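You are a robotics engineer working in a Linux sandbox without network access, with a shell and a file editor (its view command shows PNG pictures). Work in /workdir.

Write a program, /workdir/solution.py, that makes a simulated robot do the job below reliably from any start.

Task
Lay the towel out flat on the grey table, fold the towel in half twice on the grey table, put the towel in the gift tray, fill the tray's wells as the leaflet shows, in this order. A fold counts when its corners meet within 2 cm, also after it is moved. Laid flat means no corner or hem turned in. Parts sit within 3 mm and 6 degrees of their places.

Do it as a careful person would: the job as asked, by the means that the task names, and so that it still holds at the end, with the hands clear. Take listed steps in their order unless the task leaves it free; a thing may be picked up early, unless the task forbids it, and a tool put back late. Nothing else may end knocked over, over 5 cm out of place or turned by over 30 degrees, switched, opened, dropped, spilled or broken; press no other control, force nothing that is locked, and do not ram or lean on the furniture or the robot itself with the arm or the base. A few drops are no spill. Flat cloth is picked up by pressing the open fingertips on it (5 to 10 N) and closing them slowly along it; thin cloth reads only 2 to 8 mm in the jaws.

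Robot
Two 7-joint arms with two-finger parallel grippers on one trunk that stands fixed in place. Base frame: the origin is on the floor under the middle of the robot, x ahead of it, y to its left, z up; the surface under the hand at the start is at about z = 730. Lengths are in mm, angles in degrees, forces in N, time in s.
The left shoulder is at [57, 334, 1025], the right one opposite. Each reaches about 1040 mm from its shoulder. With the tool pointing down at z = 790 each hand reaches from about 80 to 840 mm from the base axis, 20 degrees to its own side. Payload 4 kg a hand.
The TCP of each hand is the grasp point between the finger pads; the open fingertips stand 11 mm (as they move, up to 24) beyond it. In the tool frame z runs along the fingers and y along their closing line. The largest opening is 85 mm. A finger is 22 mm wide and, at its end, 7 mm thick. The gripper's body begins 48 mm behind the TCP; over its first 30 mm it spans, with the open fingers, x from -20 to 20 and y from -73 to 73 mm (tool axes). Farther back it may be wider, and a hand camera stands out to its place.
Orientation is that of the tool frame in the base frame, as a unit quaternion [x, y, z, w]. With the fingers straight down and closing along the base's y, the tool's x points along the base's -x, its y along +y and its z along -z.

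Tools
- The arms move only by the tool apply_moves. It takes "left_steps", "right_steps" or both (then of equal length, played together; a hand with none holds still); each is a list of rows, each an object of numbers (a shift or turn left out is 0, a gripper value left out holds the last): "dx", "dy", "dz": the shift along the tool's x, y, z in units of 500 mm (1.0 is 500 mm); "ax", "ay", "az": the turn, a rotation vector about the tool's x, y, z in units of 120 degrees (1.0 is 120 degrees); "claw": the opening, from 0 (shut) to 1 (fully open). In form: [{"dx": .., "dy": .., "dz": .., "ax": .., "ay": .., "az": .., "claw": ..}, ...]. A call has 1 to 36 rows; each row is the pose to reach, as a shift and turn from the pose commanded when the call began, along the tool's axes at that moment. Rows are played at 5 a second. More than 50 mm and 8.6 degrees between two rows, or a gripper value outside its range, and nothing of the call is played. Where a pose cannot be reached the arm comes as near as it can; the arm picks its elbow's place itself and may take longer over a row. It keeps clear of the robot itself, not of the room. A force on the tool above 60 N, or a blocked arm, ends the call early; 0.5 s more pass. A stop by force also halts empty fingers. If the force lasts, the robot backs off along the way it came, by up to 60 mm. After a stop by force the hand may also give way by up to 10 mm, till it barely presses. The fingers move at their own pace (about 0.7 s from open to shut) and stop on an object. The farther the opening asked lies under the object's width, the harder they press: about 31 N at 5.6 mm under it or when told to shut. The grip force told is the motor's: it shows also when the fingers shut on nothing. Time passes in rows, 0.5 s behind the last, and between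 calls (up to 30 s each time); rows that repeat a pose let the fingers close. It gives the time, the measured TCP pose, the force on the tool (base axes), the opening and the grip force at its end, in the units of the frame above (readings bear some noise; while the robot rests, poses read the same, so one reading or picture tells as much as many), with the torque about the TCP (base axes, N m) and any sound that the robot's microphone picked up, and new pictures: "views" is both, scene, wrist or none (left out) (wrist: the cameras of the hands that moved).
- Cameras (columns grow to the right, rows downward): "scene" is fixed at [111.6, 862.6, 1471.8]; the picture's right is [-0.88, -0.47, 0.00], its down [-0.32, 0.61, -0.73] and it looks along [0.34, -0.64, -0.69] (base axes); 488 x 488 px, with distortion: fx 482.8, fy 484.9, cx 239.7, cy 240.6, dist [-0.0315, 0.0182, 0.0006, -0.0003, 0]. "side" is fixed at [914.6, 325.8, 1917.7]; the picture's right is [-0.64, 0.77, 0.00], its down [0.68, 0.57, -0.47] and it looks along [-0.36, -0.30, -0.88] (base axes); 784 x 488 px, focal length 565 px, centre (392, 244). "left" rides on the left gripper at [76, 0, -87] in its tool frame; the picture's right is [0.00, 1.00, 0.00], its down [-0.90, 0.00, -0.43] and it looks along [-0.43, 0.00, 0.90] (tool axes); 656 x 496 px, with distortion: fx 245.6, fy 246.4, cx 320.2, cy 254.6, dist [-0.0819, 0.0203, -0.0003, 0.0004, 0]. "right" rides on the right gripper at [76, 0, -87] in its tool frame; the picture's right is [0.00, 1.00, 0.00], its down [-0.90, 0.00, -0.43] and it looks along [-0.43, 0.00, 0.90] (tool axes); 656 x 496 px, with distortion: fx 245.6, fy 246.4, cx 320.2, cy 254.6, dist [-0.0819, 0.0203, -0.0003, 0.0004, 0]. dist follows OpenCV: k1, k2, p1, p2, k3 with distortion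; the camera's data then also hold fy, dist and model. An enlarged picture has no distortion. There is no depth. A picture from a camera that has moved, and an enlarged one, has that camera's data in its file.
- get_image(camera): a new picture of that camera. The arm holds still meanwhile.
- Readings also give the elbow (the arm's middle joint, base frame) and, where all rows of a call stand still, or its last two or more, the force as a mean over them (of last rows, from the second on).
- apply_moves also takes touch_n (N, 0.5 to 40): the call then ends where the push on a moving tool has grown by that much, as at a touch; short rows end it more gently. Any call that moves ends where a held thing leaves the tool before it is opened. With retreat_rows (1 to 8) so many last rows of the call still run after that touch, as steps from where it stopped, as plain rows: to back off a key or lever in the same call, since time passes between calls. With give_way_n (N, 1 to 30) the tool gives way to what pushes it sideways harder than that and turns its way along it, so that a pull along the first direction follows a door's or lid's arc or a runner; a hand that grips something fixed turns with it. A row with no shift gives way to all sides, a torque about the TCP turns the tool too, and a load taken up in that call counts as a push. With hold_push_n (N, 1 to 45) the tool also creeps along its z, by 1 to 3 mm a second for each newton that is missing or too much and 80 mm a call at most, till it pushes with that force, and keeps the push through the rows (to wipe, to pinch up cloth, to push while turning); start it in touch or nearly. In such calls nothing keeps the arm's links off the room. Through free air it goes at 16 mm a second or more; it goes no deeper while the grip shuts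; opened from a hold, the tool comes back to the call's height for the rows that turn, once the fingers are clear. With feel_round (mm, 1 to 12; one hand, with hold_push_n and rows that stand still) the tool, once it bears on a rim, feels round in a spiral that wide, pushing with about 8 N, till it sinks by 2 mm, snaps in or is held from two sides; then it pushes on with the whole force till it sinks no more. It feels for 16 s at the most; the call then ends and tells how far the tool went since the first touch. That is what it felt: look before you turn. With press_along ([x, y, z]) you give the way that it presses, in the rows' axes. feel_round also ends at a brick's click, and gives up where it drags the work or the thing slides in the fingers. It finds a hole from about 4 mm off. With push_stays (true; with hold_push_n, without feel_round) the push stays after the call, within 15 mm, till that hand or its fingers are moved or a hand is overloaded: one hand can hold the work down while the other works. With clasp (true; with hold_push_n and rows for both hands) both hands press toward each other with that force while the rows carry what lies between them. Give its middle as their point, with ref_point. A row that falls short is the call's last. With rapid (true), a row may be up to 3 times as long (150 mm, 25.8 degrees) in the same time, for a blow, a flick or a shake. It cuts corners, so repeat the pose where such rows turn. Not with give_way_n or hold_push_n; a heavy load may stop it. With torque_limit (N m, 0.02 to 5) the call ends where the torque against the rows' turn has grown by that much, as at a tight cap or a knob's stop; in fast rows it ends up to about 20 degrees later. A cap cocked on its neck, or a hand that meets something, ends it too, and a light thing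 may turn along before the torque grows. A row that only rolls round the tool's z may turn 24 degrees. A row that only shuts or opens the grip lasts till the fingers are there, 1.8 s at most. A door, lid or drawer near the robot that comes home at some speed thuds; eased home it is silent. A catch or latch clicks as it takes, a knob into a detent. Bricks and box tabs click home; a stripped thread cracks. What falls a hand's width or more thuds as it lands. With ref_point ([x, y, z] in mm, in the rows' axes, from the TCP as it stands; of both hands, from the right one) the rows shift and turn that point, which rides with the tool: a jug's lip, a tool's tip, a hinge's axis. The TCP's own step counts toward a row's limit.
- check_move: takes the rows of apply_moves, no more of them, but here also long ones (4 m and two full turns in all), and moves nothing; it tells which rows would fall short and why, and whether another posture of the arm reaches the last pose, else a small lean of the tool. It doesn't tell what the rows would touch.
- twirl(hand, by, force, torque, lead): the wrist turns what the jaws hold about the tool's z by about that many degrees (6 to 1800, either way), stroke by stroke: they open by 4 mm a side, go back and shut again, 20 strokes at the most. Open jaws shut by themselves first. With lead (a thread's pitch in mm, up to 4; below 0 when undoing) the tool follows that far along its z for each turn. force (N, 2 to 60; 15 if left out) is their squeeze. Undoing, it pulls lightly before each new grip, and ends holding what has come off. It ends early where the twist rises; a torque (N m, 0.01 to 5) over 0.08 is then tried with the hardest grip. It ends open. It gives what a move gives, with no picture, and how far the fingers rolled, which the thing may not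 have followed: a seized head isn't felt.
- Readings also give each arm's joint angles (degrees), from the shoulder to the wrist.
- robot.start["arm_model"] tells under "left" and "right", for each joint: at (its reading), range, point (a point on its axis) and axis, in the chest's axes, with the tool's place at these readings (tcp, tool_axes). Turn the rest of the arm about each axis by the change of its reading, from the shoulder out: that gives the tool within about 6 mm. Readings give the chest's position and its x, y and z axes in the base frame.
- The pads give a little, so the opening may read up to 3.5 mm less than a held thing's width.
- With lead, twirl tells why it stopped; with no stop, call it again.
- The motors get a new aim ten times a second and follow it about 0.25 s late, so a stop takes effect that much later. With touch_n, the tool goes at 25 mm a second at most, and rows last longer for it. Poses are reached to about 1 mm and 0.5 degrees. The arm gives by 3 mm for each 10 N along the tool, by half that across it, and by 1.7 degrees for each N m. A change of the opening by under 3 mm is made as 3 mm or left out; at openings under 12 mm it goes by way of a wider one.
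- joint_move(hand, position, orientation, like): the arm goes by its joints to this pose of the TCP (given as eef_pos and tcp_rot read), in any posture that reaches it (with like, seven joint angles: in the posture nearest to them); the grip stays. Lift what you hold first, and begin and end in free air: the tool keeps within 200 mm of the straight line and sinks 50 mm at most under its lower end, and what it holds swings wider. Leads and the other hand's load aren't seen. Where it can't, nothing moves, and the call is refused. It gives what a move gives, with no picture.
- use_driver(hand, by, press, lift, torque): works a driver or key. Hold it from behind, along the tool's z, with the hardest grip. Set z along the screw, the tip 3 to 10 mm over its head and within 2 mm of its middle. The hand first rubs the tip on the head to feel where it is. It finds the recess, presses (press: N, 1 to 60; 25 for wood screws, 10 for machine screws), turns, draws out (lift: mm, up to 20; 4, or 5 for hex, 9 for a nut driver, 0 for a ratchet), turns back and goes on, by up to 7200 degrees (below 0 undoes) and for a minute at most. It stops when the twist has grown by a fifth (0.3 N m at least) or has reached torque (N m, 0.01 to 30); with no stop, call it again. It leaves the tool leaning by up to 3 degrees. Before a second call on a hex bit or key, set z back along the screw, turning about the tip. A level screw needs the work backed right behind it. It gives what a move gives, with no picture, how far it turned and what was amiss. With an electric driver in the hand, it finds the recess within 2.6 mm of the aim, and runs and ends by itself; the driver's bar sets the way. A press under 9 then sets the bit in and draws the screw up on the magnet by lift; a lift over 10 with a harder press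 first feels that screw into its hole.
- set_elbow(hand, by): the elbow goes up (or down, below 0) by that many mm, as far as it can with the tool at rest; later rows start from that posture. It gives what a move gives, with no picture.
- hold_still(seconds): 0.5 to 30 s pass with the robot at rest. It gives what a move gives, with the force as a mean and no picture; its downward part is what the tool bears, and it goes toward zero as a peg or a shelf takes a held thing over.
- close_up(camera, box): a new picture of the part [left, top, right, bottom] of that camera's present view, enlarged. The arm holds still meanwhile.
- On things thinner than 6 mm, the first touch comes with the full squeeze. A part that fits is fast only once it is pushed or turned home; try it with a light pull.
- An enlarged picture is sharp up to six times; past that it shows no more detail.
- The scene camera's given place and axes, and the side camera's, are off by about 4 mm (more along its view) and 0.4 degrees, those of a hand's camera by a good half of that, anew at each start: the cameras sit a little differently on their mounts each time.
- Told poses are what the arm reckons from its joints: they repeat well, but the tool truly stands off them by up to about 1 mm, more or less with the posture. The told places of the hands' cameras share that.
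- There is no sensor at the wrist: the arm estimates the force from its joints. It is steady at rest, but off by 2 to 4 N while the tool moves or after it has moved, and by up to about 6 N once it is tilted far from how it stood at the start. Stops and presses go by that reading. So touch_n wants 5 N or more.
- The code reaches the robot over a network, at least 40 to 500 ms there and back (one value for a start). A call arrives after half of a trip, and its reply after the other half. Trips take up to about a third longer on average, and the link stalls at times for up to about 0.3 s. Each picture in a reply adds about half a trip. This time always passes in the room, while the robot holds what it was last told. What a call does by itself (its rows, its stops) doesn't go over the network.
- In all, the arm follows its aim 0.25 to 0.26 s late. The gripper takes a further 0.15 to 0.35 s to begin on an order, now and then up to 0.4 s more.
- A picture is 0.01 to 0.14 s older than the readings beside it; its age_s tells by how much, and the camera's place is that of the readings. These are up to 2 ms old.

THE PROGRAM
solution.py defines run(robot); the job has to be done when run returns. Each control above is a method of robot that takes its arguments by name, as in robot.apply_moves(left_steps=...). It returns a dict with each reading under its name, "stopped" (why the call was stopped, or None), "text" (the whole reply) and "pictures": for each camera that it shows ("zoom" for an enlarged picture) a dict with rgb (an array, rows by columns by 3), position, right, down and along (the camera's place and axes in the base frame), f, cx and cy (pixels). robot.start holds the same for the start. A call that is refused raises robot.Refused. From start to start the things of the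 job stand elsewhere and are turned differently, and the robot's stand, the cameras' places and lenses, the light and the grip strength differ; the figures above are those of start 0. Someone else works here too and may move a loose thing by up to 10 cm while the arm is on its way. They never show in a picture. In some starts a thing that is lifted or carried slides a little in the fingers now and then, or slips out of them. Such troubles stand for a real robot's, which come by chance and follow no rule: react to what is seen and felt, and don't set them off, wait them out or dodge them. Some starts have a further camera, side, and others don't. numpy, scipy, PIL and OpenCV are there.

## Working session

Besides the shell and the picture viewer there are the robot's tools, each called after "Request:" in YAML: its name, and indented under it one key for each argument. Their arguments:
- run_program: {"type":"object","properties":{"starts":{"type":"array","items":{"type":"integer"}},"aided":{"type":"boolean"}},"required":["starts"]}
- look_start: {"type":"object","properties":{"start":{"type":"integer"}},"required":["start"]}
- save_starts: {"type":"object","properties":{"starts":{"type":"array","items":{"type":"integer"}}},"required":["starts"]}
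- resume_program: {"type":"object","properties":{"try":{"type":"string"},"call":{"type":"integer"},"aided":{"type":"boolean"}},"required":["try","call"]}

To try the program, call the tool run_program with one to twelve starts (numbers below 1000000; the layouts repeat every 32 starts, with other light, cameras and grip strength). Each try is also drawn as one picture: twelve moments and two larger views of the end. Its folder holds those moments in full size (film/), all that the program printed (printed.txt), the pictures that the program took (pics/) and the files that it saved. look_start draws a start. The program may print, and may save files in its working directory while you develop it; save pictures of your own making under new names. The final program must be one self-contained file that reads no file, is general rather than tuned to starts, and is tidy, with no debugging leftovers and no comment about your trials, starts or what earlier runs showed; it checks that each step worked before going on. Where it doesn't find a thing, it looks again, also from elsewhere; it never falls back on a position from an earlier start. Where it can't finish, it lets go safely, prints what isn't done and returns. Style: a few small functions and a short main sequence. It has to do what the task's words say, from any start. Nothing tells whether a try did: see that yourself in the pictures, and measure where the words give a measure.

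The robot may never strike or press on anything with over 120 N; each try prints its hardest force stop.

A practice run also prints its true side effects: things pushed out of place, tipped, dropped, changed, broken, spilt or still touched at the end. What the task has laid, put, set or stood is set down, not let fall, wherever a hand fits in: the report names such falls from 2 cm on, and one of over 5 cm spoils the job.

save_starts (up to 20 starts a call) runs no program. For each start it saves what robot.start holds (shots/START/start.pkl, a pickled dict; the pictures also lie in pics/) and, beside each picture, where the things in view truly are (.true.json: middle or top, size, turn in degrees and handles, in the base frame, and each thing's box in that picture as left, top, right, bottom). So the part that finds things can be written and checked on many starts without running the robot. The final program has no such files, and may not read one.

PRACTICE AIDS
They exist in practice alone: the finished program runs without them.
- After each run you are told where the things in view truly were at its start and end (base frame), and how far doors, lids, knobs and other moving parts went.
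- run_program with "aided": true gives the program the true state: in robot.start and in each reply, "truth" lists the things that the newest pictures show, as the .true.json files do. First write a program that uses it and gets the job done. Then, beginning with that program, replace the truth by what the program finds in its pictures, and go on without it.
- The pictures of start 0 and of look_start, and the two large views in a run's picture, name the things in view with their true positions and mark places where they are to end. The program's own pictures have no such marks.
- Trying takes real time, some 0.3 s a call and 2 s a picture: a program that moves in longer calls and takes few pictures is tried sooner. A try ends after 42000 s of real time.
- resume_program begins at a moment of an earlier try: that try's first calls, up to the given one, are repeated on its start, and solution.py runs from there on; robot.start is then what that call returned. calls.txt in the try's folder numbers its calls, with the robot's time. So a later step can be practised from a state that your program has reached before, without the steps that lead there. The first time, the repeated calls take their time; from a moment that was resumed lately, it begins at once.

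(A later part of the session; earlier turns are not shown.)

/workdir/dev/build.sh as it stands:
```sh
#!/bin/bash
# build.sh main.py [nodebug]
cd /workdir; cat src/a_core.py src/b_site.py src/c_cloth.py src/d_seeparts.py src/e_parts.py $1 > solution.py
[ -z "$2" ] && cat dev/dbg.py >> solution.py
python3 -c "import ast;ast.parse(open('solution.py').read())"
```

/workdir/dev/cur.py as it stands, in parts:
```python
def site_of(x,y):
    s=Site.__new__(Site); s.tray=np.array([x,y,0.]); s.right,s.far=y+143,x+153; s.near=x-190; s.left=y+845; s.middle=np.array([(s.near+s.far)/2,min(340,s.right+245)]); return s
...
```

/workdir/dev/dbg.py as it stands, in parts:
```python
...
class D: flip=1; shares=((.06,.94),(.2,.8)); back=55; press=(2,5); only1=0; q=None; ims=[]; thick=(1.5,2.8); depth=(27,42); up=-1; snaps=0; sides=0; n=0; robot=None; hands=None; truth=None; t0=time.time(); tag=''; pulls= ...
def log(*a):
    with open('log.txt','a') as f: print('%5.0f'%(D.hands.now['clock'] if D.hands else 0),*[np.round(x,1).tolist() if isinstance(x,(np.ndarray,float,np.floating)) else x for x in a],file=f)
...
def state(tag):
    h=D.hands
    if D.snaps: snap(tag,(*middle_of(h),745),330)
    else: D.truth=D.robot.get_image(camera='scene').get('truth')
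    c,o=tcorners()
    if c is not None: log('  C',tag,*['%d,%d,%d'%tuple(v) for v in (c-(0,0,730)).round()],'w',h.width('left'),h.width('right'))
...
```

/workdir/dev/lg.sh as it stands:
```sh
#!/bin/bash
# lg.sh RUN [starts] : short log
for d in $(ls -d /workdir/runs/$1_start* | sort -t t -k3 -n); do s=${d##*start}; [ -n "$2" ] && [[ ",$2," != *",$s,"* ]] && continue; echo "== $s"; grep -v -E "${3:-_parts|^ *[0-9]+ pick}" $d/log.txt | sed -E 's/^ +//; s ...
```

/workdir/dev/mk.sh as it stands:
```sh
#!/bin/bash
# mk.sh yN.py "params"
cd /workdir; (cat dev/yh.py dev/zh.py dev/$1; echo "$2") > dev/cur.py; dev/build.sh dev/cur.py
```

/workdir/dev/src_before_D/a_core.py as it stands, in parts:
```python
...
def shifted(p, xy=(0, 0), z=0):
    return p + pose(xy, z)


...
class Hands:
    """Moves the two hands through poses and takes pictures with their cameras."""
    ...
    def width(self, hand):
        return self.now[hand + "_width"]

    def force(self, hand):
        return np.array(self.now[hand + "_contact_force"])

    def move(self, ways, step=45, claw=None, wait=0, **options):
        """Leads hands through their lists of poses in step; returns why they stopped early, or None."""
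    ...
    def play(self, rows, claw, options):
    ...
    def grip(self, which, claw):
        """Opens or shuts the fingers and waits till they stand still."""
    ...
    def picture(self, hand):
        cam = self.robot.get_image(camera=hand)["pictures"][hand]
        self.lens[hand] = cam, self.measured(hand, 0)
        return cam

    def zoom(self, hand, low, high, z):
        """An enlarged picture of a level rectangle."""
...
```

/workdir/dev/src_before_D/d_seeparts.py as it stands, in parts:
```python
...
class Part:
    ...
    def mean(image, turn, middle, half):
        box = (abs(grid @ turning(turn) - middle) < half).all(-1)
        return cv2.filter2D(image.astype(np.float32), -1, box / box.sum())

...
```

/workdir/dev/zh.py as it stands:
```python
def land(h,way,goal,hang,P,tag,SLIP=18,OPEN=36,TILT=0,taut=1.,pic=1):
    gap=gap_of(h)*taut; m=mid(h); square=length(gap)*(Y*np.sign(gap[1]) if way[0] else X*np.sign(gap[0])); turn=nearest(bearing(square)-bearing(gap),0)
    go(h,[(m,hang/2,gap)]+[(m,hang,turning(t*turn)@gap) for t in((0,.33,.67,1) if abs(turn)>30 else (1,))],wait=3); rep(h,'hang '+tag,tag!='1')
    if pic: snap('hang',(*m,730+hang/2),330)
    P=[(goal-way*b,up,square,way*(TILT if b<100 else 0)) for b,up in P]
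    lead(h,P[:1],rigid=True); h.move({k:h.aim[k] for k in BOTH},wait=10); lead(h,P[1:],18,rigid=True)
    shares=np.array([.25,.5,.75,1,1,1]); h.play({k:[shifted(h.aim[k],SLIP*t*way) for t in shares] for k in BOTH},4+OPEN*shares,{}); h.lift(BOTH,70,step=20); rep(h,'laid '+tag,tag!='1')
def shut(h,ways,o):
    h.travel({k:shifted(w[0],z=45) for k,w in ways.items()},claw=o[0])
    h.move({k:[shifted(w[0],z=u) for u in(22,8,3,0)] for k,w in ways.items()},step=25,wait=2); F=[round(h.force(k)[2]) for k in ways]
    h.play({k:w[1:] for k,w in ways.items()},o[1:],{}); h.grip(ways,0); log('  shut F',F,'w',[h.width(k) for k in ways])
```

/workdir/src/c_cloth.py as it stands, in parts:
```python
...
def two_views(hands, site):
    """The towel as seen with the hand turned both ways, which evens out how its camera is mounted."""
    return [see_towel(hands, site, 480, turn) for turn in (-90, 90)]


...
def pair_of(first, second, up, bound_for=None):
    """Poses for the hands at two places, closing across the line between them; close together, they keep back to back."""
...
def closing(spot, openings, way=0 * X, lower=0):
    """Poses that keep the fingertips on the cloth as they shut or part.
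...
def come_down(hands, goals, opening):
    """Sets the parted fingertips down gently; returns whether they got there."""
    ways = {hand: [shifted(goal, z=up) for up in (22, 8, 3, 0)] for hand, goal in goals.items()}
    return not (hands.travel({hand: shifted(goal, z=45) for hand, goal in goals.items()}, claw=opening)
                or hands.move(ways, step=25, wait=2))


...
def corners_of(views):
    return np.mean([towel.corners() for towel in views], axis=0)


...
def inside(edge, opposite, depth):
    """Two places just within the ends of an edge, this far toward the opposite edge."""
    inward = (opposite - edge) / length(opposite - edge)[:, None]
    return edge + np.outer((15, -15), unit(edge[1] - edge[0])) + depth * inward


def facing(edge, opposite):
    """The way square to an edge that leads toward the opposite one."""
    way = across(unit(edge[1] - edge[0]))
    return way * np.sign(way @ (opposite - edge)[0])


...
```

Request:
run_program:
  starts: [33,34,35,36,40,41,43,44,45,49,55,57]
  aided: true

```text
start 33: the program ran to its end; ended at 417 s after 187 calls; force stops 0; side effects: none; picture: runs/118_start33/film.png
truly, at the start (base frame, mm): towel middle [557.0, -58.0, 751.0], its own corners [[573.0, 53.0, 731.0], [525.0, -92.0, 731.0], [456.0, -161.0, 741.0], [654.0, -21.0, 731.0]], 20% lying open; grey table top [615.0, -45.0, 730.0], turned -90.0 degrees; gift tray top [475.0, -349.0, 735.0], turned -90.0 degrees; cedar block middle [347.0, 434.0, 752.0], turned 171.0 degrees; cedar block middle [622.0, 221.0, 752.0], turned 43.0 degrees; soap bar middle [709.0, 178.0, 752.0], turned -76.0 degrees; teal mending spool middle [532.0, 305.0, 753.0], turned -134.0 degrees; yellow mending spool middle [347.0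, 288.0, 753.0], turned -57.0 degrees; cream mending spool middle [633.0, 308.0, 753.0], turned 132.0 degrees; gift tray leaflet middle [774.0, -143.0, 863.0], turned -79.0 degrees; gift tray middle [475.0, -375.0, 745.0], turned -90.0 degrees
truly, at the end (base frame, mm): towel middle [460.0, -374.0, 740.0], its own corners [[360.0, -304.0, 738.0], [364.0, -307.0, 736.0], [365.0, -308.0, 746.0], [366.0, -293.0, 744.0]], 26% lying open; grey table top [615.0, -45.0, 730.0], turned -90.0 degrees; gift tray top [475.0, -349.0, 735.0], turned -90.0 degrees; cedar block middle [347.0, 434.0, 752.0], turned 171.0 degrees; cedar block middle [724.0, 270.0, 752.0], turned 48.0 degrees; soap bar middle [709.0, 178.0, 752.0], turned -76.0 degrees; teal mending spool middle [528.0, 358.0, 753.0], turned -127.0 degrees; yellow mending spool middle [379.0, 359.0, 753.0], turned -43.0 degrees; cream mending spool middle [633.0, 359.0, 753.0], turned 137.0 degrees; gift tray middle [475.0, -375.0, 745.0], turned -90.0 degrees; stretcher middle [530.0, -632.0, 747.0], turned 0.0 degrees; hand wheel middle [350.0, -660.0, 761.0], turned 90.0 degrees; gift tray leaflet middle [774.0, -143.0, 863.0], turned -79.0 degrees; loom beam middle [524.0, -690.0, 743.0], turned -90.0 degrees
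Done: the folded towel is in the gift tray and the six wells are filled.

start 34: the program ran to its end; ended at 354 s after 175 calls; force stops 0; side effects: none; picture: runs/118_start34/film.png
truly, at the start (base frame, mm): towel middle [548.0, 311.0, 758.0], its own corners [[507.0, 412.0, 740.0], [512.0, 295.0, 731.0], [506.0, 214.0, 732.0], [636.0, 366.0, 735.0]], 18% lying open; grey table top [665.0, 205.0, 730.0], turned -90.0 degrees; gift tray top [525.0, -99.0, 735.0], turned -90.0 degrees; cedar block middle [736.0, 401.0, 752.0], turned -174.0 degrees; cedar block middle [609.0, 543.0, 752.0], turned 125.0 degrees; soap bar middle [431.0, 669.0, 752.0], turned -126.0 degrees; teal mending spool middle [667.0, 510.0, 753.0], turned 28.0 degrees; yellow mending spool middle [651.0, 598.0, 753.0], turned 160.0 degrees; cream mending spool middle [449.0, 567.0, 753.0], turned 78.0 degrees; gift tray middle [525.0, -125.0, 745.0], turned -90.0 degrees
truly, at the end (base frame, mm): towel middle [517.0, -127.0, 743.0], its own corners [[410.0, -62.0, 741.0], [414.0, -66.0, 737.0], [519.0, -159.0, 751.0], [413.0, -61.0, 746.0]], 24% lying open; grey table top [665.0, 205.0, 730.0], turned -90.0 degrees; gift tray top [525.0, -99.0, 735.0], turned -90.0 degrees; cedar block middle [385.0, 605.0, 752.0], turned -141.0 degrees; cedar block middle [624.0, 680.0, 752.0], turned 135.0 degrees; soap bar middle [431.0, 669.0, 752.0], turned -126.0 degrees; teal mending spool middle [564.0, 620.0, 753.0], turned 40.0 degrees; yellow mending spool middle [651.0, 598.0, 753.0], turned 160.0 degrees; cream mending spool middle [475.0, 605.0, 753.0], turned 81.0 degrees; gift tray middle [525.0, -125.0, 745.0], turned -90.0 degrees; stretcher middle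 [580.0, -382.0, 747.0], turned 0.0 degrees; hand wheel middle [400.0, -410.0, 761.0], turned 90.0 degrees; gift tray leaflet middle [852.0, 65.0, 863.0], turned -91.0 degrees; loom beam middle [574.0, -440.0, 743.0], turned -90.0 degrees
Done: the folded towel is in the gift tray and the six wells are filled.

start 35: the program ran to its end; ended at 158 s after 106 calls; force stops 0; side effects: none; picture: runs/118_start35/film.png
truly, at the start (base frame, mm): towel middle [675.0, 52.0, 756.0], its own corners [[648.0, 166.0, 736.0], [631.0, 41.0, 731.0], [614.0, -52.0, 731.0], [761.0, 129.0, 733.0]], 22% lying open; grey table top [715.0, 55.0, 730.0], turned -90.0 degrees; gift tray top [575.0, -249.0, 735.0], turned -90.0 degrees; cedar block middle [554.0, 425.0, 752.0], turned 3.0 degrees; cedar block middle [486.0, 315.0, 752.0], turned 121.0 degrees; soap bar middle [625.0, 477.0, 752.0], turned -93.0 degrees; teal mending spool middle [434.0, 370.0, 753.0], turned 70.0 degrees; yellow mending spool middle [624.0, 384.0, 753.0], turned -119.0 degrees; cream mending spool middle [789.0, 290.0, 753.0], turned 73.0 degrees; gift tray middle [575.0, -275.0, 745.0], turned -90.0 degrees; gift tray leaflet middle [894.0, -218.0, 863.0], turned -80.0 degrees
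truly, at the end (base frame, mm): towel middle [675.0, 52.0, 756.0], its own corners [[648.0, 166.0, 736.0], [631.0, 41.0, 731.0], [614.0, -52.0, 731.0], [761.0, 129.0, 733.0]], 22% lying open; grey table top [715.0, 55.0, 730.0], turned -90.0 degrees; gift tray top [575.0, -249.0, 735.0], turned -90.0 degrees; cedar block middle [527.0, 459.0, 752.0], turned 7.0 degrees; cedar block middle [482.0, 519.0, 752.0], turned 148.0 degrees; soap bar middle [625.0, 477.0, 752.0], turned -93.0 degrees; teal mending spool middle [437.0, 459.0, 753.0], turned 84.0 degrees; yellow mending spool middle [707.0, 459.0, 753.0], turned -113.0 degrees; cream mending spool middle [556.0, 519.0, 753.0], turned 97.0 degrees; hand wheel middle [450.0, -560.0, 761.0], turned 90.0 degrees; gift tray middle [575.0, -275.0, 745.0], turned -90.0 degrees; thumb nut middle [450.0, -630.0, 736.0], turned -90.0 degrees; stretcher middle [630.0, -532.0, 747.0], turned 0.0 degrees
Not done: making room, folding and packing the towel (no room could be made for the towel).

start 36: the program ran to its end; ended at 334 s after 163 calls; force stops 0; side effects: none; picture: runs/118_start36/film.png
truly, at the start (base frame, mm): towel middle [569.0, 74.0, 756.0], its own corners [[527.0, 192.0, 745.0], [528.0, 81.0, 736.0], [494.0, -27.0, 741.0], [644.0, 123.0, 731.0]], 19% lying open; grey table top [615.0, 5.0, 730.0], turned -90.0 degrees; gift tray top [475.0, -299.0, 735.0], turned -90.0 degrees; cedar block middle [641.0, 275.0, 752.0], turned -147.0 degrees; cedar block middle [519.0, 275.0, 752.0], turned 43.0 degrees; soap bar middle [356.0, 403.0, 752.0], turned -13.0 degrees; teal mending spool middle [304.0, 482.0, 753.0], turned -87.0 degrees; yellow mending spool middle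 [521.0, 414.0, 753.0], turned -144.0 degrees; cream mending spool middle [453.0, 486.0, 753.0], turned 178.0 degrees; gift tray middle [475.0, -325.0, 745.0], turned -90.0 degrees; gift tray leaflet middle [809.0, -231.0, 863.0], turned -90.0 degrees
truly, at the end (base frame, mm): towel middle [468.0, -316.0, 741.0], its own corners [[372.0, -248.0, 738.0], [372.0, -247.0, 737.0], [371.0, -256.0, 746.0], [376.0, -239.0, 738.0]], 24% lying open; grey table top [615.0, 5.0, 730.0], turned -90.0 degrees; gift tray top [475.0, -299.0, 735.0], turned -90.0 degrees; cedar block middle [740.0, 277.0, 752.0], turned -146.0 degrees; cedar block middle [605.0, 406.0, 752.0], turned 58.0 degrees; soap bar middle [356.0, 403.0, 752.0], turned -13.0 degrees; teal mending spool middle [304.0, 482.0, 753.0], turned -87.0 degrees; yellow mending spool middle [521.0, 414.0, 753.0], turned -144.0 degrees; cream mending spool middle [453.0, 486.0, 753.0], turned 178.0 degrees; gift tray middle [475.0, -325.0, 745.0], turned -90.0 degrees; stretcher middle [530.0, -582.0, 747.0], turned 0.0 degrees; hand wheel middle [350.0, -610.0, 761.0], turned 90.0 degrees; gift tray leaflet middle [809.0, -231.0, 863.0], turned -90.0 degrees; loom beam middle [524.0, -640.0, 743.0], turned -90.0 degrees
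Done: the folded towel is in the gift tray and the six wells are filled.

start 40: the program ran to its end; ended at 388 s after 181 calls; force stops 0; side effects: none; picture: runs/118_start40/film.png
truly, at the start (base frame, mm): towel middle [512.0, -74.0, 753.0], its own corners [[466.0, 21.0, 731.0], [477.0, -107.0, 731.0], [470.0, -168.0, 731.0], [554.0, -23.0, 731.0]], 20% lying open; gift tray top [425.0, -399.0, 735.0], turned -90.0 degrees; cedar block middle [286.0, 85.0, 752.0], turned -86.0 degrees; cedar block middle [644.0, 177.0, 752.0], turned 35.0 degrees; soap bar middle [619.0, 256.0, 752.0], turned 178.0 degrees; teal mending spool middle [498.0, 391.0, 753.0], turned -44.0 degrees; yellow mending spool middle [390.0, 300.0, 753.0], turned -80.0 degrees; cream mending spool middle [566.0, 161.0, 753.0], turned 22.0 degrees; gift tray middle [425.0, -425.0, 745.0], turned -90.0 degrees; gift tray leaflet middle [739.0, -194.0, 863.0], turned -82.0 degrees; stretcher middle [480.0, -682.0, 747.0], turned 0.0 degrees
truly, at the end (base frame, mm): towel middle [417.0, -417.0, 744.0], its own corners [[420.0, -417.0, 741.0], [311.0, -352.0, 742.0], [324.0, -342.0, 738.0], [334.0, -346.0, 736.0]], 24% lying open; grey table top [565.0, -95.0, 730.0], turned -90.0 degrees; gift tray top [425.0, -399.0, 735.0], turned -90.0 degrees; cedar block middle [482.0, 308.0, 752.0], turned -42.0 degrees; cedar block middle [644.0, 177.0, 752.0], turned 35.0 degrees; soap bar middle [618.0, 308.0, 752.0], turned -178.0 degrees; teal mending spool middle [498.0, 391.0, 753.0], turned -44.0 degrees; yellow mending spool middle [390.0, 300.0, 753.0], turned -80.0 degrees; cream mending spool middle [676.0, 98.0, 753.0], turned 20.0 degrees; gift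 tray middle [425.0, -425.0, 745.0], turned -90.0 degrees; stretcher middle [480.0, -682.0, 747.0], turned 0.0 degrees; hand wheel middle [300.0, -710.0, 761.0], turned 90.0 degrees; loom beam middle [474.0, -740.0, 743.0], turned -90.0 degrees; gift tray leaflet middle [739.0, -194.0, 863.0], turned -82.0 degrees
Done: the folded towel is in the gift tray and the six wells are filled.

start 41: the program ran to its end; ended at 427 s after 206 calls; force stops 0; side effects: none; picture: runs/118_start41/film.png
truly, at the start (base frame, mm): towel middle [440.0, -19.0, 756.0], its own corners [[423.0, 93.0, 740.0], [387.0, -10.0, 731.0], [370.0, -110.0, 735.0], [486.0, 64.0, 731.0]], 20% lying open; grey table top [515.0, -95.0, 730.0], turned -90.0 degrees; gift tray top [375.0, -399.0, 735.0], turned -90.0 degrees; cedar block middle [297.0, 160.0, 752.0], turned 97.0 degrees; cedar block middle [598.0, 228.0, 752.0], turned 114.0 degrees; soap bar middle [374.0, 186.0, 752.0], turned 32.0 degrees; teal mending spool middle [365.0, 252.0, 753.0], turned 62.0 degrees; yellow mending spool middle [266.0, 329.0, 753.0], turned 153.0 degrees; cream mending spool middle [408.0, 354.0, 753.0], turned -137.0 degrees; gift tray leaflet middle [677.0, -360.0, 863.0], turned -100.0 degrees; gift tray middle [375.0, -425.0, 745.0], turned -90.0 degrees
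truly, at the end (base frame, mm): towel middle [362.0, -58.0, 733.0], its own corners [[510.0, -250.0, 736.0], [505.0, 135.0, 731.0], [212.0, 130.0, 731.0], [235.0, -235.0, 742.0]], 90% lying open; grey table top [515.0, -95.0, 730.0], turned -90.0 degrees; gift tray top [375.0, -399.0, 735.0], turned -90.0 degrees; cedar block middle [565.0, 308.0, 752.0], turned 130.0 degrees; cedar block middle [624.0, 233.0, 752.0], turned 115.0 degrees; soap bar middle [626.0, 143.0, 752.0], turned 38.0 degrees; teal mending spool middle [475.0, 308.0, 753.0], turned 73.0 degrees; yellow mending spool middle [266.0, 329.0, 753.0], turned 153.0 degrees; cream mending spool middle [408.0, 354.0, 753.0], turned -137.0 degrees; gift tray leaflet middle [677.0, -360.0, 863.0], turned -100.0 degrees
Not done: folding and packing the towel (the towel would not lie flat, fold evenly and stay so in the tray).

start 43: the program ran to its end; ended at 424 s after 195 calls; force stops 0; side effects: none; picture: runs/118_start43/film.png
truly, at the start (base frame, mm): towel middle [471.0, 316.0, 756.0], its own corners [[419.0, 425.0, 735.0], [435.0, 302.0, 731.0], [428.0, 191.0, 733.0], [506.0, 394.0, 736.0]], 20% lying open; grey table top [565.0, 305.0, 730.0], turned -90.0 degrees; gift tray top [425.0, 1.0, 735.0], turned -90.0 degrees; cedar block middle [458.0, 727.0, 752.0], turned -41.0 degrees; cedar block middle [310.0, 525.0, 752.0], turned -30.0 degrees; soap bar middle [491.0, 544.0, 752.0], turned -54.0 degrees; teal mending spool middle [300.0, 594.0, 753.0], turned 26.0 degrees; yellow mending spool middle [681.0, 698.0, 753.0], turned -70.0 degrees; cream mending spool middle [394.0, 652.0, 753.0], turned 168.0 degrees; gift tray middle [425.0, -25.0, 745.0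], turned -90.0 degrees; gift tray leaflet middle [707.0, 217.0, 863.0], turned -86.0 degrees
truly, at the end (base frame, mm): towel middle [423.0, 411.0, 734.0], its own corners [[326.0, 493.0, 731.0], [324.0, 472.0, 750.0], [334.0, 482.0, 732.0], [344.0, 462.0, 732.0]], 28% lying open; grey table top [565.0, 305.0, 730.0], turned -90.0 degrees; gift tray top [425.0, 1.0, 735.0], turned -90.0 degrees; cedar block middle [458.0, 727.0, 752.0], turned -41.0 degrees; cedar block middle [542.0, 706.0, 752.0], turned -29.0 degrees; soap bar middle [678.0, 542.0, 752.0], turned -61.0 degrees; teal mending spool middle [302.0, 707.0, 753.0], turned 35.0 degrees; yellow mending spool middle [681.0, 698.0, 753.0], turned -70.0 degrees; cream mending spool middle [376.0, 736.0, 753.0], turned 177.0 degrees; gift tray middle [425.0, -25.0, 745.0], turned -90.0 degrees; gift tray leaflet middle [707.0, 217.0, 863.0], turned -86.0 degrees
Not done: folding and packing the towel (the towel would not lie flat, fold evenly and stay so in the tray).

start 44: the program ran to its end; ended at 412 s after 186 calls; force stops 0; side effects: none; picture: runs/118_start44/film.png
truly, at the start (base frame, mm): towel middle [399.0, -152.0, 751.0], its own corners [[354.0, -34.0, 731.0], [392.0, -148.0, 733.0], [337.0, -254.0, 736.0], [493.0, -93.0, 731.0]], 23% lying open; grey table top [515.0, -145.0, 730.0], turned -90.0 degrees; gift tray top [375.0, -449.0, 735.0], turned -90.0 degrees; cedar block middle [535.0, 218.0, 752.0], turned -171.0 degrees; cedar block middle [334.0, 240.0, 752.0], turned 19.0 degrees; soap bar middle [699.0, 83.0, 752.0], turned 82.0 degrees; teal mending spool middle [238.0, 108.0, 753.0], turned 129.0 degrees; yellow mending spool middle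 [597.0, 104.0, 753.0], turned 122.0 degrees; cream mending spool middle [407.0, 266.0, 753.0], turned -132.0 degrees; gift tray middle [375.0, -475.0, 745.0], turned -90.0 degrees; gift tray leaflet middle [684.0, -277.0, 863.0], turned -99.0 degrees; stretcher middle [430.0, -732.0, 747.0], turned 0.0 degrees; loom beam middle [424.0, -790.0, 743.0], turned -90.0 degrees
truly, at the end (base frame, mm): towel middle [360.0, -464.0, 744.0], its own corners [[281.0, -379.0, 736.0], [263.0, -418.0, 736.0], [268.0, -390.0, 744.0], [263.0, -404.0, 749.0]], 23% lying open; grey table top [515.0, -145.0, 730.0], turned -90.0 degrees; gift tray top [375.0, -449.0, 735.0], turned -90.0 degrees; cedar block middle [534.0, 258.0, 752.0], turned -166.0 degrees; cedar block middle [334.0, 240.0, 752.0], turned 19.0 degrees; soap bar middle [699.0, 83.0, 752.0], turned 82.0 degrees; teal mending spool middle [475.0, 319.0, 753.0], turned 168.0 degrees; yellow mending spool middle [625.0, 124.0, 753.0], turned 125.0 degrees; cream mending spool middle [407.0, 266.0, 753.0], turned -132.0 degrees; gift tray middle [375.0, -475.0, 745.0], turned -90.0 degrees; stretcher middle [430.0, -732.0, 747.0], turned 0.0 degrees; hand wheel middle [250.0, -760.0, 761.0], turned 90.0 degrees; gift tray leaflet middle [684.0, -277.0, 863.0], turned -99.0 degrees; loom beam middle [424.0, -790.0, 743.0], turned -90.0 degrees
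Done: the folded towel is in the gift tray and the six wells are filled.

start 45: the program ran to its end; ended at 402 s after 200 calls; force stops 0; side effects: none; picture: runs/118_start45/film.png
truly, at the start (base frame, mm): towel middle [483.0, 255.0, 751.0], its own corners [[458.0, 400.0, 737.0], [442.0, 258.0, 731.0], [387.0, 205.0, 746.0], [590.0, 279.0, 731.0]], 21% lying open; grey table top [615.0, 255.0, 730.0], turned -90.0 degrees; gift tray top [475.0, -49.0, 735.0], turned -90.0 degrees; cedar block middle [486.0, 574.0, 752.0], turned 124.0 degrees; cedar block middle [622.0, 587.0, 752.0], turned -91.0 degrees; soap bar middle [407.0, 624.0, 752.0], turned -73.0 degrees; teal mending spool middle [609.0, 651.0, 753.0], turned -40.0 degrees; yellow mending spool middle [314.0, 564.0, 753.0], turned 159.0 degrees; cream mending spool middle [543.0, 491.0, 753.0], turned 48.0 degrees; gift tray middle [475.0, -75.0, 745.0], turned -90.0 degrees
truly, at the end (base frame, mm): towel middle [468.0, -73.0, 742.0], its own corners [[385.0, 16.0, 748.0], [374.0, -5.0, 752.0], [389.0, 18.0, 737.0], [384.0, 2.0, 737.0]], 25% lying open; grey table top [615.0, 255.0, 730.0], turned -90.0 degrees; gift tray top [475.0, -49.0, 735.0], turned -90.0 degrees; cedar block middle [441.0, 700.0, 752.0], turned 138.0 degrees; cedar block middle [725.0, 533.0, 752.0], turned -99.0 degrees; soap bar middle [561.0, 715.0, 752.0], turned -75.0 degrees; teal mending spool middle [609.0, 651.0, 753.0], turned -40.0 degrees; yellow mending spool middle [335.0, 669.0, 753.0], turned 167.0 degrees; cream mending spool middle [516.0, 655.0, 753.0], turned 65.0 degrees; gift tray middle [475.0, -75.0, 745.0], turned -90.0 degrees; stretcher middle [530.0,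 -332.0, 747.0], turned 0.0 degrees; hand wheel middle [350.0, -360.0, 761.0], turned 90.0 degrees; gift tray leaflet middle [796.0, 69.0, 863.0], turned -93.0 degrees; loom beam middle [524.0, -390.0, 743.0], turned -90.0 degrees
Done: the folded towel is in the gift tray and the six wells are filled.

start 49: the program ran to its end; ended at 257 s after 130 calls; force stops 0; side effects: none; picture: runs/118_start49/film.png
truly, at the start (base frame, mm): towel middle [421.0, -228.0, 754.0], its own corners [[349.0, -118.0, 741.0], [432.0, -259.0, 731.0], [356.0, -314.0, 736.0], [504.0, -179.0, 731.0]], 22% lying open; grey table top [565.0, -295.0, 730.0], turned -90.0 degrees; gift tray top [425.0, -599.0, 735.0], turned -90.0 degrees; cedar block middle [419.0, 82.0, 752.0], turned -85.0 degrees; cedar block middle [448.0, -58.0, 752.0], turned -79.0 degrees; soap bar middle [592.0, 45.0, 752.0], turned 70.0 degrees; teal mending spool middle [289.0, 107.0, 753.0], turned -164.0 degrees; yellow mending spool middle [480.0, 19.0, 753.0], turned 154.0 degrees; cream mending spool middle [301.0, -147.0, 753.0], turned -139.0 degrees; gift tray middle [425.0, -625.0, 745.0], turned -90.0 degrees; gift tray leaflet middle [733.0, -495.0, 863.0], turned -91.0 degrees
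truly, at the end (base frame, mm): towel middle [413.0, -239.0, 731.0], its own corners [[271.0, -28.0, 731.0], [265.0, -443.0, 731.0], [563.0, -447.0, 731.0], [564.0, -37.0, 733.0]], 99% lying open; grey table top [565.0, -295.0, 730.0], turned -90.0 degrees; gift tray top [425.0, -599.0, 735.0], turned -90.0 degrees; cedar block middle [419.0, 82.0, 752.0], turned -85.0 degrees; cedar block middle [439.0, 172.0, 752.0], turned -57.0 degrees; soap bar middle [588.0, 112.0, 752.0], turned 77.0 degrees; teal mending spool middle [289.0, 107.0, 753.0], turned -164.0 degrees; yellow mending spool middle [499.0, 112.0, 753.0], turned 164.0 degrees; cream mending spool middle [364.0, 142.0, 753.0], turned -108.0 degrees; gift tray leaflet middle [733.0, -495.0, 863.0], turned -91.0 degrees
Not done: folding and packing the towel (the towel would not lie flat, fold evenly and stay so in the tray).

start 55: the program ran to its end; ended at 885 s after 387 calls; force stops 0; side effects: none; picture: runs/118_start55/film.png
truly, at the start (base frame, mm): towel middle [392.0, -114.0, 751.0], its own corners [[381.0, -12.0, 731.0], [357.0, -121.0, 731.0], [330.0, -241.0, 735.0], [421.0, -87.0, 731.0]], 20% lying open; grey table top [565.0, -195.0, 730.0], turned -90.0 degrees; gift tray top [425.0, -499.0, 735.0], turned -90.0 degrees; cedar block middle [351.0, 117.0, 752.0], turned 35.0 degrees; cedar block middle [354.0, 203.0, 752.0], turned 96.0 degrees; soap bar middle [464.0, 166.0, 752.0], turned 60.0 degrees; teal mending spool middle [618.0, 206.0, 753.0], turned -159.0 degrees; yellow mending spool middle [697.0, 110.0, 753.0], turned -80.0 degrees; cream mending spool middle [602.0, -36.0, 753.0], turned 102.0 degrees; gift tray leaflet middle [720.0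, -466.0, 863.0], turned -87.0 degrees; gift tray middle [425.0, -525.0, 745.0], turned -90.0 degrees; stretcher middle [480.0, -782.0, 747.0], turned 0.0 degrees; loom beam middle [474.0, -840.0, 743.0], turned -90.0 degrees; hand wheel middle [300.0, -810.0, 761.0], turned 90.0 degrees
truly, at the end (base frame, mm): towel middle [413.0, -478.0, 740.0], its own corners [[320.0, -554.0, 748.0], [310.0, -525.0, 752.0], [330.0, -572.0, 736.0], [317.0, -554.0, 736.0]], 26% lying open; grey table top [565.0, -195.0, 730.0], turned -90.0 degrees; gift tray top [425.0, -494.0, 735.0], turned -90.0 degrees; cedar block middle [435.0, 242.0, 752.0], turned 58.0 degrees; cedar block middle [354.0, 203.0, 752.0], turned 96.0 degrees; soap bar middle [509.0, 211.0, 752.0], turned 83.0 degrees; teal mending spool middle [618.0, 206.0, 753.0], turned -159.0 degrees; yellow mending spool middle [697.0, 110.0, 753.0], turned -80.0 degrees; cream mending spool middle [675.0, 17.0, 753.0], turned 109.0 degrees; gift tray middle [425.0, -520.0, 745.0], turned -90.0 degrees; gift tray leaflet middle [720.0, -466.0, 863.0], turned -87.0 degrees; stretcher middle [480.0, -782.0, 747.0], turned 0.0 degrees; hand wheel middle [300.0, -810.0, 761.0], turned 90.0 degrees; loom beam middle [474.0, -840.0, 743.0], turned -90.0 degrees
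Done: the folded towel is in the gift tray and the six wells are filled.

start 57: the program ran to its end; ended at 886 s after 353 calls; force stops 0; side effects: none; picture: runs/118_start57/film.png
truly, at the start (base frame, mm): towel middle [522.0, 42.0, 754.0], its own corners [[481.0, 149.0, 744.0], [481.0, 29.0, 731.0], [505.0, -106.0, 731.0], [569.0, 122.0, 731.0]], 21% lying open; grey table top [615.0, -45.0, 730.0], turned -90.0 degrees; gift tray top [475.0, -349.0, 735.0], turned -90.0 degrees; cedar block middle [488.0, 232.0, 752.0], turned 132.0 degrees; cedar block middle [692.0, 320.0, 752.0], turned -126.0 degrees; soap bar middle [520.0, 349.0, 752.0], turned -159.0 degrees; teal mending spool middle [386.0, 241.0, 753.0], turned 133.0 degrees; yellow mending spool middle [543.0, 285.0, 753.0], turned 155.0 degrees; cream mending spool middle [339.0, 166.0, 753.0], turned -167.0 degrees; gift tray middle [475.0, -375.0, 745.0], turned -90.0 degrees; gift tray leaflet middle [784.0, -202.0, 863.0], turned -88.0 degrees
truly, at the end (base frame, mm): towel middle [477.0, 13.0, 733.0], its own corners [[617.0, -181.0, 731.0], [588.0, 193.0, 731.0], [342.0, 222.0, 731.0], [352.0, -184.0, 741.0]], 87% lying open; grey table top [615.0, -45.0, 730.0], turned -90.0 degrees; gift tray top [475.0, -349.0, 735.0], turned -90.0 degrees; cedar block middle [728.0, 240.0, 752.0], turned 137.0 degrees; cedar block middle [698.0, 359.0, 752.0], turned -123.0 degrees; soap bar middle [520.0, 349.0, 752.0], turned -159.0 degrees; teal mending spool middle [382.0, 356.0, 753.0], turned 152.0 degrees; yellow mending spool middle [608.0, 359.0, 753.0], turned 162.0 degrees; cream mending spool middle [456.0, 402.0, 753.0], turned -127.0 degrees;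 gift tray leaflet middle [784.0, -202.0, 863.0], turned -88.0 degrees; gift tray middle [475.0, -375.0, 745.0], turned -90.0 degrees
Not done: folding and packing the towel (the towel would not lie flat).
```

```bash
cd /workdir; dev/lg.sh 118 "" "_parts|hem |stretch|survey|trail|to edge|draw_in|open 0.[3-9][0-9] *$|open 0.[12][0-9] *$|untwist" | awk '/views/{v=1} /^==/{v=0} v||/^==|site|END|STOP|SHORT/' | cut -c1-150
```

```text
== 33
8 site [478.0,-374.0,0.0] 1.56 285.0 631.0 -231.0 469.0
237 views #119 [294,400,299,409] open 1.00 
250 pinch l(596,17) w 2.5 r(327,12) w 2.8
266 drawn True 2.5 2.8
283 views #132 [212,299,209,298] open 0.49 -4,-1 3,1 skew [4.3,-1.8] true -1.0
298 pinch l(574,-121) w 2.8 r(393,-119) w 8.0
303 C over 379,131,4 384,132,1 383,91,14 380,90,20 w 2.8 5.5
308 C off 379,131,4 384,132,1 386,115,20 380,125,18 w 48.0 48.5
334 C swept 379,130,4 383,131,1 382,120,14 380,130,12 w 74.0 4.5
344 way [-0.0,-1.0]
344 C crimp 379,131,3 384,132,1 381,119,14 380,131,9 w 40.5 4.5
354 views #160 [211,147,206,149] open 0.25 0,-9 -1,3 -2,3 3,4 max 18 over [[-2.0,9.0],[-2.0,10.5]]
362 tray [476.3,-374.9,-0.1] match 1.56 contrast 1.00
365 s22 0.26 [211,146,211,150] blunt 1 open 0.25 0,-9 -1,3 -2,3 3,4 max 18
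381 pinch l(395,38) w 6.8 r(576,42) w 7.5
394 drawn True 6.8 7.2
410 tray [476.4,-374.8,-0.1] match 1.16 contrast 1.00
413 s23 0.26 [213,140,206,147] blunt 4 open 0.26 1,-5 2,10 -4,-1 0,-4 max 16
413 in tray True [[149.4,199.7],[117.9,102.0]]
413 C tray 360,-304,8 364,-307,6 365,-308,16 366,-293,14 w 85.2 85.2
416 END real 879
== 34
8 site [526.0,-130.0,0.0] 1.56 333.0 679.0 13.0 725.0
236 views #120 [211,301,209,304] open 0.51 -4,5 5,-7 skew [6.8,7.0] true 6.0
250 pinch l(620,98) w 9.3 r(439,96) w 10.8
254 C over 427,352,4 430,347,2 499,176,1 428,306,29 w 9.3 10.5
258 C off 427,352,3 430,347,2 510,190,1 426,347,16 w 47.7 48.0
281 C swept 425,353,4 429,347,2 518,213,9 423,347,14 w 74.4 3.9
290 way [-0.0,-1.0]
290 C crimp 426,351,5 430,346,2 520,212,10 423,346,9 w 40.5 3.9
300 views #148 [214,148,213,153] open 0.27 70,-102 -27,32 -24,37 -20,32 max 167 over [[5.0,1.5],[3.5,4.0]]
306 tray [525.1,-124.9,0.1] match 1.57 contrast 1.00
309 s18 0.27 [212,150,216,155] blunt 4 open 0.27 70,-102 -27,32 -24,37 -20,32 max 167
323 pinch l(620,266) w 7.2 r(436,257) w 8.4
335 drawn True 6.9 7.5
350 tray [525.1,-124.6,0.1] match 1.20 contrast 1.00
352 s19 0.24 [214,129,200,135] blunt 8 open 0.24 80,-72 -26,26 -29,25 -25,21 max 146
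352 in tray True [[137.4,200.3],[110.1,96.9]]
352 C tray 410,-62,11 414,-66,7 519,-159,21 413,-61,16 w 84.9 84.9
354 END real 775
== 35
8 site [576.0,-274.0,0.0] 1.48 387.0 729.0 -131.0 567.0
157 END real 132
== 36
8 site [480.0,-324.0,0.0] 1.44 281.0 633.0 -181.0 519.0
215 views #108 [209,298,207,301] open 0.49 2,2 1,-10 skew [5.6,5.2] true 6.0
230 pinch l(571,-73) w 7.3 r(392,-73) w 3.2
234 C over 385,182,3 383,179,2 381,141,14 383,142,44 w 5.1 3.2
238 C off 385,182,2 383,179,1 382,156,23 384,186,5 w 48.1 48.3
261 C swept 385,182,2 383,179,1 382,172,16 384,185,3 w 74.5 4.3
270 way [-0.0,-1.0]
270 C crimp 385,182,2 383,179,1 381,171,11 384,185,3 w 39.7 4.3
279 views #136 [210,148,206,154] open 0.26 -2,-8 1,6 2,3 0,0 max 16 over [[-1.0,8.5],[-0.5,10.0]]
286 tray [477.0,-321.9,0.0] match 1.22 contrast 0.99
288 s16 0.26 [209,147,209,154] blunt 6 open 0.26 -2,-8 1,6 2,3 0,0 max 16
302 pinch l(386,87) w 8.1 r(566,89) w 6.8
314 drawn True 7.6 5.9
329 tray [476.9,-322.2,-0.0] match 1.10 contrast 0.99
331 s17 0.24 [205,141,230,132] blunt 6 open 0.24 -2,-8 -1,0 3,8 -1,0 max 19
331 in tray True [[137.5,202.2],[111.0,87.0]]
331 C tray 372,-248,8 372,-247,7 371,-256,16 376,-239,8 w 84.8 85.3
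333 END real 779
== 40
8 site [422.0,-426.0,0.0] 1.55 237.0 575.0 -283.0 421.0
264 views #126 [206,297,209,305] open 0.51 0,-12 -4,12 skew [8.9,7.7] true 12.0
279 pinch l(334,-170) w 9.3 r(510,-165) w 10.4
284 C over 389,-87,1 324,42,28 321,87,4 325,76,1 w 8.7 10.4
287 C off 401,-73,1 321,82,10 321,87,4 325,77,1 w 47.6 47.6
312 C swept 425,-45,7 319,83,8 321,88,4 324,77,1 w 4.3 73.9
321 way [-0.0,-1.0]
321 C crimp 425,-46,7 319,81,8 321,85,3 324,75,1 w 4.3 40.3
330 views #154 [206,148,209,155] open 0.27 -28,32 78,-95 -26,36 -23,26 max 167 over [[18.0,1.0],[12.5,0.0]]
338 tray [419.5,-423.6,0.2] match 1.56 contrast 1.00
342 s19 0.27 [209,147,210,155] blunt 6 open 0.27 -28,32 78,-95 -26,36 -23,26 max 167
356 pinch l(327,-16) w 6.7 r(507,-7) w 5.2
368 drawn True 4.1 5.2
384 tray [419.7,-423.7,0.1] match 1.20 contrast 1.00
386 s20 0.25 [208,142,201,139] blunt 14 open 0.24 -36,12 73,-53 -23,22 -13,18 max 126
386 in tray True [[138.7,205.9],[113.1,85.0]]
386 C tray 420,-417,11 311,-352,12 324,-342,8 334,-346,6 w 85.3 85.3
388 END real 850
== 41
8 site [382.0,-426.0,0.0] 1.50 185.0 535.0 -283.0 421.0
173 STOP row 3 (right hand): the held thing left the tool at [346.2,174.7,842.9] [284.5,-203.8,843.3]
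221 SHORT l [488,62,733,-90,0,0] at [453,77,758,-90] r [488,-138,733,-270,0,0] at [468,-151,746,-270] row 25 (row 25: joint 7 at its end (1 is at the 
427 END real 1011
== 43
8 site [426.0,-26.0,0.0] 1.41 237.0 579.0 117.0 825.0
299 views #146 [294,405,294,413] open 1.00 
312 pinch l(546,334) w 2.4 r(280,341) w 2.4
327 drawn True 2.4 2.4
342 views #159 [207,300,204,300] open 0.50 -2,-3 -13,18 skew [-10.2,-12.3] true -10.5
357 pinch l(515,205) w 2.8 r(338,207) w 5.6
362 C over 341,415,36 328,420,12 329,459,3 341,441,2 w 2.8 4.0
366 C off 330,491,1 330,463,21 335,484,2 345,464,2 w 48.0 48.0
391 C swept 326,495,1 324,478,18 333,482,2 344,462,2 w 74.4 3.2
399 way [-0.0,-1.0]
399 C crimp 326,493,1 324,472,20 334,482,2 344,462,2 w 40.0 3.2
409 views #187 [208,155,216,156] open 0.28 -8,-5 2,5 12,-15 -6,16 max 35 over [[-1.0,12.5],[-1.5,16.5]]
423 END real 905
== 44
8 site [380.0,-474.0,0.0] 1.47 185.0 533.0 -331.0 371.0
286 views #131 [208,295,203,300] open 0.50 -5,48 -3,-4 skew [2.3,3.6] true -26.0
301 pinch l(293,-194) w 4.4 r(471,-196) w 4.8
306 C over 291,55,1 307,6,2 286,16,16 289,17,12 w 4.4 4.8
310 C off 291,55,1 308,7,3 289,61,10 293,54,14 w 49.0 48.3
335 C swept 289,56,1 310,9,2 283,61,8 288,58,8 w 4.8 74.1
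344 way [-0.0,-1.0]
344 C crimp 289,60,1 311,12,2 284,68,8 288,62,8 w 4.8 39.1
354 views #159 [210,146,202,148] open 0.26 -5,12 -9,18 18,-38 -4,10 max 62 over [[0.5,5.5],[-1.0,5.5]]
361 tray [374.2,-474.9,-0.2] match 1.41 contrast 1.00
365 s23 0.26 [211,147,204,149] blunt 1 open 0.26 -5,12 -9,18 18,-38 -4,10 max 62
380 pinch l(303,-21) w 6.5 r(481,-6) w 7.1
392 drawn True 6.1 6.1
407 tray [373.9,-474.7,-0.2] match 1.10 contrast 1.00
409 s24 0.24 [206,131,197,165] blunt 11 open 0.23 -6,-6 -1,8 -6,-20 12,19 max 42
409 in tray True [[139.4,201.4],[110.8,84.9]]
409 C tray 281,-379,6 263,-418,6 268,-390,14 263,-404,19 w 85.3 85.3
412 END real 846
== 45
8 site [476.0,-78.0,0.0] 1.49 285.0 629.0 65.0 771.0
244 views #132 [298,414,297,415] open 1.00 
255 pinch l(595,305) w 2.3 r(325,313) w 2.3
270 drawn True 2.3 2.3
285 views #145 [209,301,207,305] open 0.52 -1,-5 0,7 skew [-7.3,-7.7] true -6.0
299 pinch l(570,154) w 4.6 r(391,152) w 3.4
304 C over 378,368,20 379,370,14 382,410,2 381,403,3 w 4.6 3.4
308 C off 384,446,8 383,418,21 385,427,1 383,420,3 w 48.3 47.9
330 C swept 384,445,7 384,425,17 385,425,1 383,418,2 w 74.5 4.6
338 way [-0.0,-1.0]
338 C crimp 384,439,12 383,421,18 385,424,1 383,417,3 w 39.9 4.6
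348 views #173 [209,142,208,165] open 0.27 -1,-4 0,14 -1,-8 1,-1 max 23 over [[0.5,14.0],[0.5,15.0]]
355 tray [474.2,-73.0,-0.2] match 1.56 contrast 1.00
357 s24 0.28 [211,143,209,165] blunt 1 open 0.27 -1,-4 0,14 -1,-8 1,-1 max 23
371 pinch l(565,328) w 7.6 r(385,333) lean 12 w 4.2
383 drawn True 4.2 4.2
398 tray [474.2,-73.1,-0.2] match 1.17 contrast 1.00
400 s25 0.25 [209,128,208,156] blunt 10 open 0.25 -9,-13 2,8 6,10 1,-6 max 31
400 in tray True [[144.4,215.1],[120.8,102.8]]
400 C tray 385,16,18 374,-5,22 389,18,7 384,2,7 w 85.1 85.1
402 END real 872
== 49
9 site [432.0,-622.0,0.0] 1.51 239.0 585.0 -479.0 219.0
251 SHORT l [284,-236,771,179,0,0] at [287,-225,844,179] r [552,-240,771,-181,0,0] at [552,-240,840,-181] arm can: row 13 (row 13: the arm would meet 
254 SHORT l [287,-225,914,179,0,0] at [287,-226,854,179] r [552,-240,910,-181,0,0] at [552,-240,864,-181] he arm can: row 1 (row 1: the arm would meet
256 END real 552
== 55
9 site [422.0,-522.0,0.0] 1.46 237.0 575.0 -379.0 317.0
724 views #317 [209,300,208,297] open 0.50 1,3 2,-7 skew [-2.3,0.0] true 5.0
739 pinch l(335,10) w 4.0 r(513,13) w 4.3
744 C over 324,-197,18 325,-198,12 327,-241,1 325,-236,2 w 3.6 4.0
749 C off 324,-241,22 326,-220,24 328,-245,1 326,-242,2 w 48.8 47.5
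774 C swept 322,-245,14 323,-229,17 327,-243,1 325,-240,2 w 2.6 73.9
783 way [0.0,1.0]
783 C crimp 322,-248,12 322,-228,17 327,-244,1 325,-242,2 w 2.6 39.6
793 views #345 [211,144,207,152] open 0.27 -2,12 -2,-8 1,-2 3,-4 max 23 over [[16.0,-1.0],[13.0,-1.5]]
800 tray [421.6,-523.0,0.0] match 1.50 contrast 1.00
815 tray [421.5,-476.6,-0.0] match 1.46 contrast 1.00
819 s46 0.27 [212,144,209,152] blunt 6 open 0.27 -2,12 -2,-8 1,-2 3,-4 max 23
834 pinch l(331,-151) w 5.9 r(511,-155) w 6.9
848 drawn True 4.0 6.3
864 tray [421.7,-476.4,-0.0] match 1.12 contrast 1.00
880 tray [421.7,-517.4,0.3] match 1.13 contrast 1.00
882 s47 0.28 [199,140,213,158] blunt 8 open 0.26 -9,26 1,-3 11,-21 -2,-3 max 53
882 in tray True [[157.6,212.5],[116.7,88.1]]
882 C tray 320,-554,18 310,-525,22 330,-572,6 317,-554,6 w 85.1 85.1
885 END real 1862
== 57
9 site [476.0,-376.0,0.0] 1.55 291.0 629.0 -233.0 473.0
639 STOP row 2 (right hand): the held thing left the tool at [459.5,169.6,1103.7] [460.2,-145.1,1103.8]
885 END real 1684
```

```bash
cd /workdir; cat > dev/s1.py <<'E'
def jaw(h,n,tag,p=None):
    if n not in h.lens: h.picture(n)
    p=h.aim[n][:3] if p is None else p; cam=h.zoom(n,p[:2]-(30,50),p[:2]+(15,50),p[2]+8); im=cv2.resize(cam['rgb'][...,::-1],(330,250))
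    cv2.putText(im,'%s %.1f F%d'%(tag,h.width(n),h.force(n)[2]),(5,20),0,.6,(0,0,255),2); D.ims.append(im)
    k=-len(D.ims)%4; cv2.imwrite('m.jpg',np.vstack([np.hstack(r) for r in np.reshape(D.ims+[im*0]*k,(-1,4,250,330,3))]))
def run(robot):
    h=Hands(robot); site=site_of(*SITE); D.folding=1; D.ims=[]
    q=corners_of(two_views(h,site)) if Q is None else np.array(Q,float); log('Q',q.round().astype(int).tolist()); state('start')
    edge,goal=q[np.array([[0,1],[3,2]])][::SIDE_]; way=facing(edge,goal)
    sp=pair_of(*inside(edge,goal,DEPTH),UP,goal.mean(0)); n,f=sorted(sp,key=lambda k:sp[k][0])
    o=np.linspace(OPEN,0,OPEN//4+1); w=[shifted(p,z=RISE*np.clip((RAT-g)/8,0,1)) for p,g in zip(closing(sp[n],o,way,LOW),o)]
    come_down(h,{n:w[0]},OPEN); jaw(h,n,'down'); k=1
    for upto in STAGES:
        j=int((o>=upto).sum()); h.play({n:w[k:j]+w[j-1:j]},[*o[k:j],o[j-1]],{}); k=j; jaw(h,n,'to%d'%upto); state('c%d'%upto)
    h.grip([n],0); h.move({n:shifted(h.aim[n],12*way,35)},step=10,wait=1); jaw(h,n,'up'); state('up')
SITE=(525,-125);Q=None;SIDE_=1;DEPTH=42;UP=-1;OPEN=56;LOW=2.8;RISE=0;RAT=18;STAGES=(44,36,28,20,12,0)
E
dev/mk.sh s1.py ""
```

```text
(no output)
```

Request:
resume_program:
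  try: "118_start34"
  call: 120
  aided: true

```text
start 34: the program ran to its end; ended at 271 s after 33 calls; force stops 0; side effects: guest towel is still touched; picture: runs/119_start34/film.png
truly, at the start (base frame, mm): towel middle [548.0, 311.0, 758.0], its own corners [[507.0, 412.0, 740.0], [512.0, 295.0, 731.0], [506.0, 214.0, 732.0], [636.0, 366.0, 735.0]], 18% lying open; grey table top [665.0, 205.0, 730.0], turned -90.0 degrees; gift tray top [525.0, -99.0, 735.0], turned -90.0 degrees; cedar block middle [736.0, 401.0, 752.0], turned -174.0 degrees; cedar block middle [609.0, 543.0, 752.0], turned 125.0 degrees; soap bar middle [431.0, 669.0, 752.0], turned -126.0 degrees; teal mending spool middle [667.0, 510.0, 753.0], turned 28.0 degrees; yellow mending spool middle [651.0, 598.0, 753.0], turned 160.0 degrees; cream mending spool middle [449.0, 567.0, 753.0], turned 78.0 degrees; gift tray middle [525.0, -125.0, 745.0], turned -90.0 degrees
truly, at the end (base frame, mm): towel middle [524.0, 208.0, 735.0], its own corners [[420.0, 353.0, 734.0], [424.0, 348.0, 732.0], [426.0, 68.0, 731.0], [428.0, 103.0, 783.0]], 50% lying open; grey table top [665.0, 205.0, 730.0], turned -90.0 degrees; gift tray top [525.0, -99.0, 735.0], turned -90.0 degrees; cedar block middle [385.0, 605.0, 752.0], turned -141.0 degrees; cedar block middle [624.0, 680.0, 752.0], turned 135.0 degrees; soap bar middle [431.0, 669.0, 752.0], turned -126.0 degrees; teal mending spool middle [564.0, 620.0, 753.0], turned 40.0 degrees; yellow mending spool middle [651.0, 598.0, 753.0], turned 160.0 degrees; cream mending spool middle [475.0, 605.0, 753.0], turned 81.0 degrees; gift tray middle [525.0, -125.0, 745.0], turned -90.0 degrees; gift tray leaflet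 middle [852.0, 65.0, 863.0], turned -91.0 degrees
```

```bash
cd /workdir; d=$(ls -d runs/* | tail -1); cat $d/log.txt; cp $d/m.jpg dev/m.jpg
```

```text
  247 views #5 [211, 299, 208, 304] open 0.51 -4,5 5,-7 skew [7.1, 6.2] true 6.0
  247 Q [[424, 55], [635, 58], [632, 357], [424, 359]]
  247   C start 423,357,4 427,352,3 431,55,1 426,62,3 w 85.2 85.2
  258   C c44 422,356,4 426,350,3 432,55,1 427,62,7 w 56.4 44.4
  260   C c36 420,353,4 424,347,3 432,64,1 428,65,16 w 56.4 34.5
  262   C c28 420,353,4 424,347,3 432,72,1 428,72,19 w 56.4 27.3
  263   C c20 420,353,4 424,347,3 432,79,1 428,80,21 w 56.4 19.5
  265   C c12 420,353,4 424,347,3 431,87,2 429,84,19 w 56.4 12.9
  267   C c0 420,353,4 424,347,2 431,94,2 429,91,19 w 56.4 10.5
  271   C up 420,353,4 424,348,2 426,68,1 428,103,53 w 56.4 10.5
  271 END real 513
```

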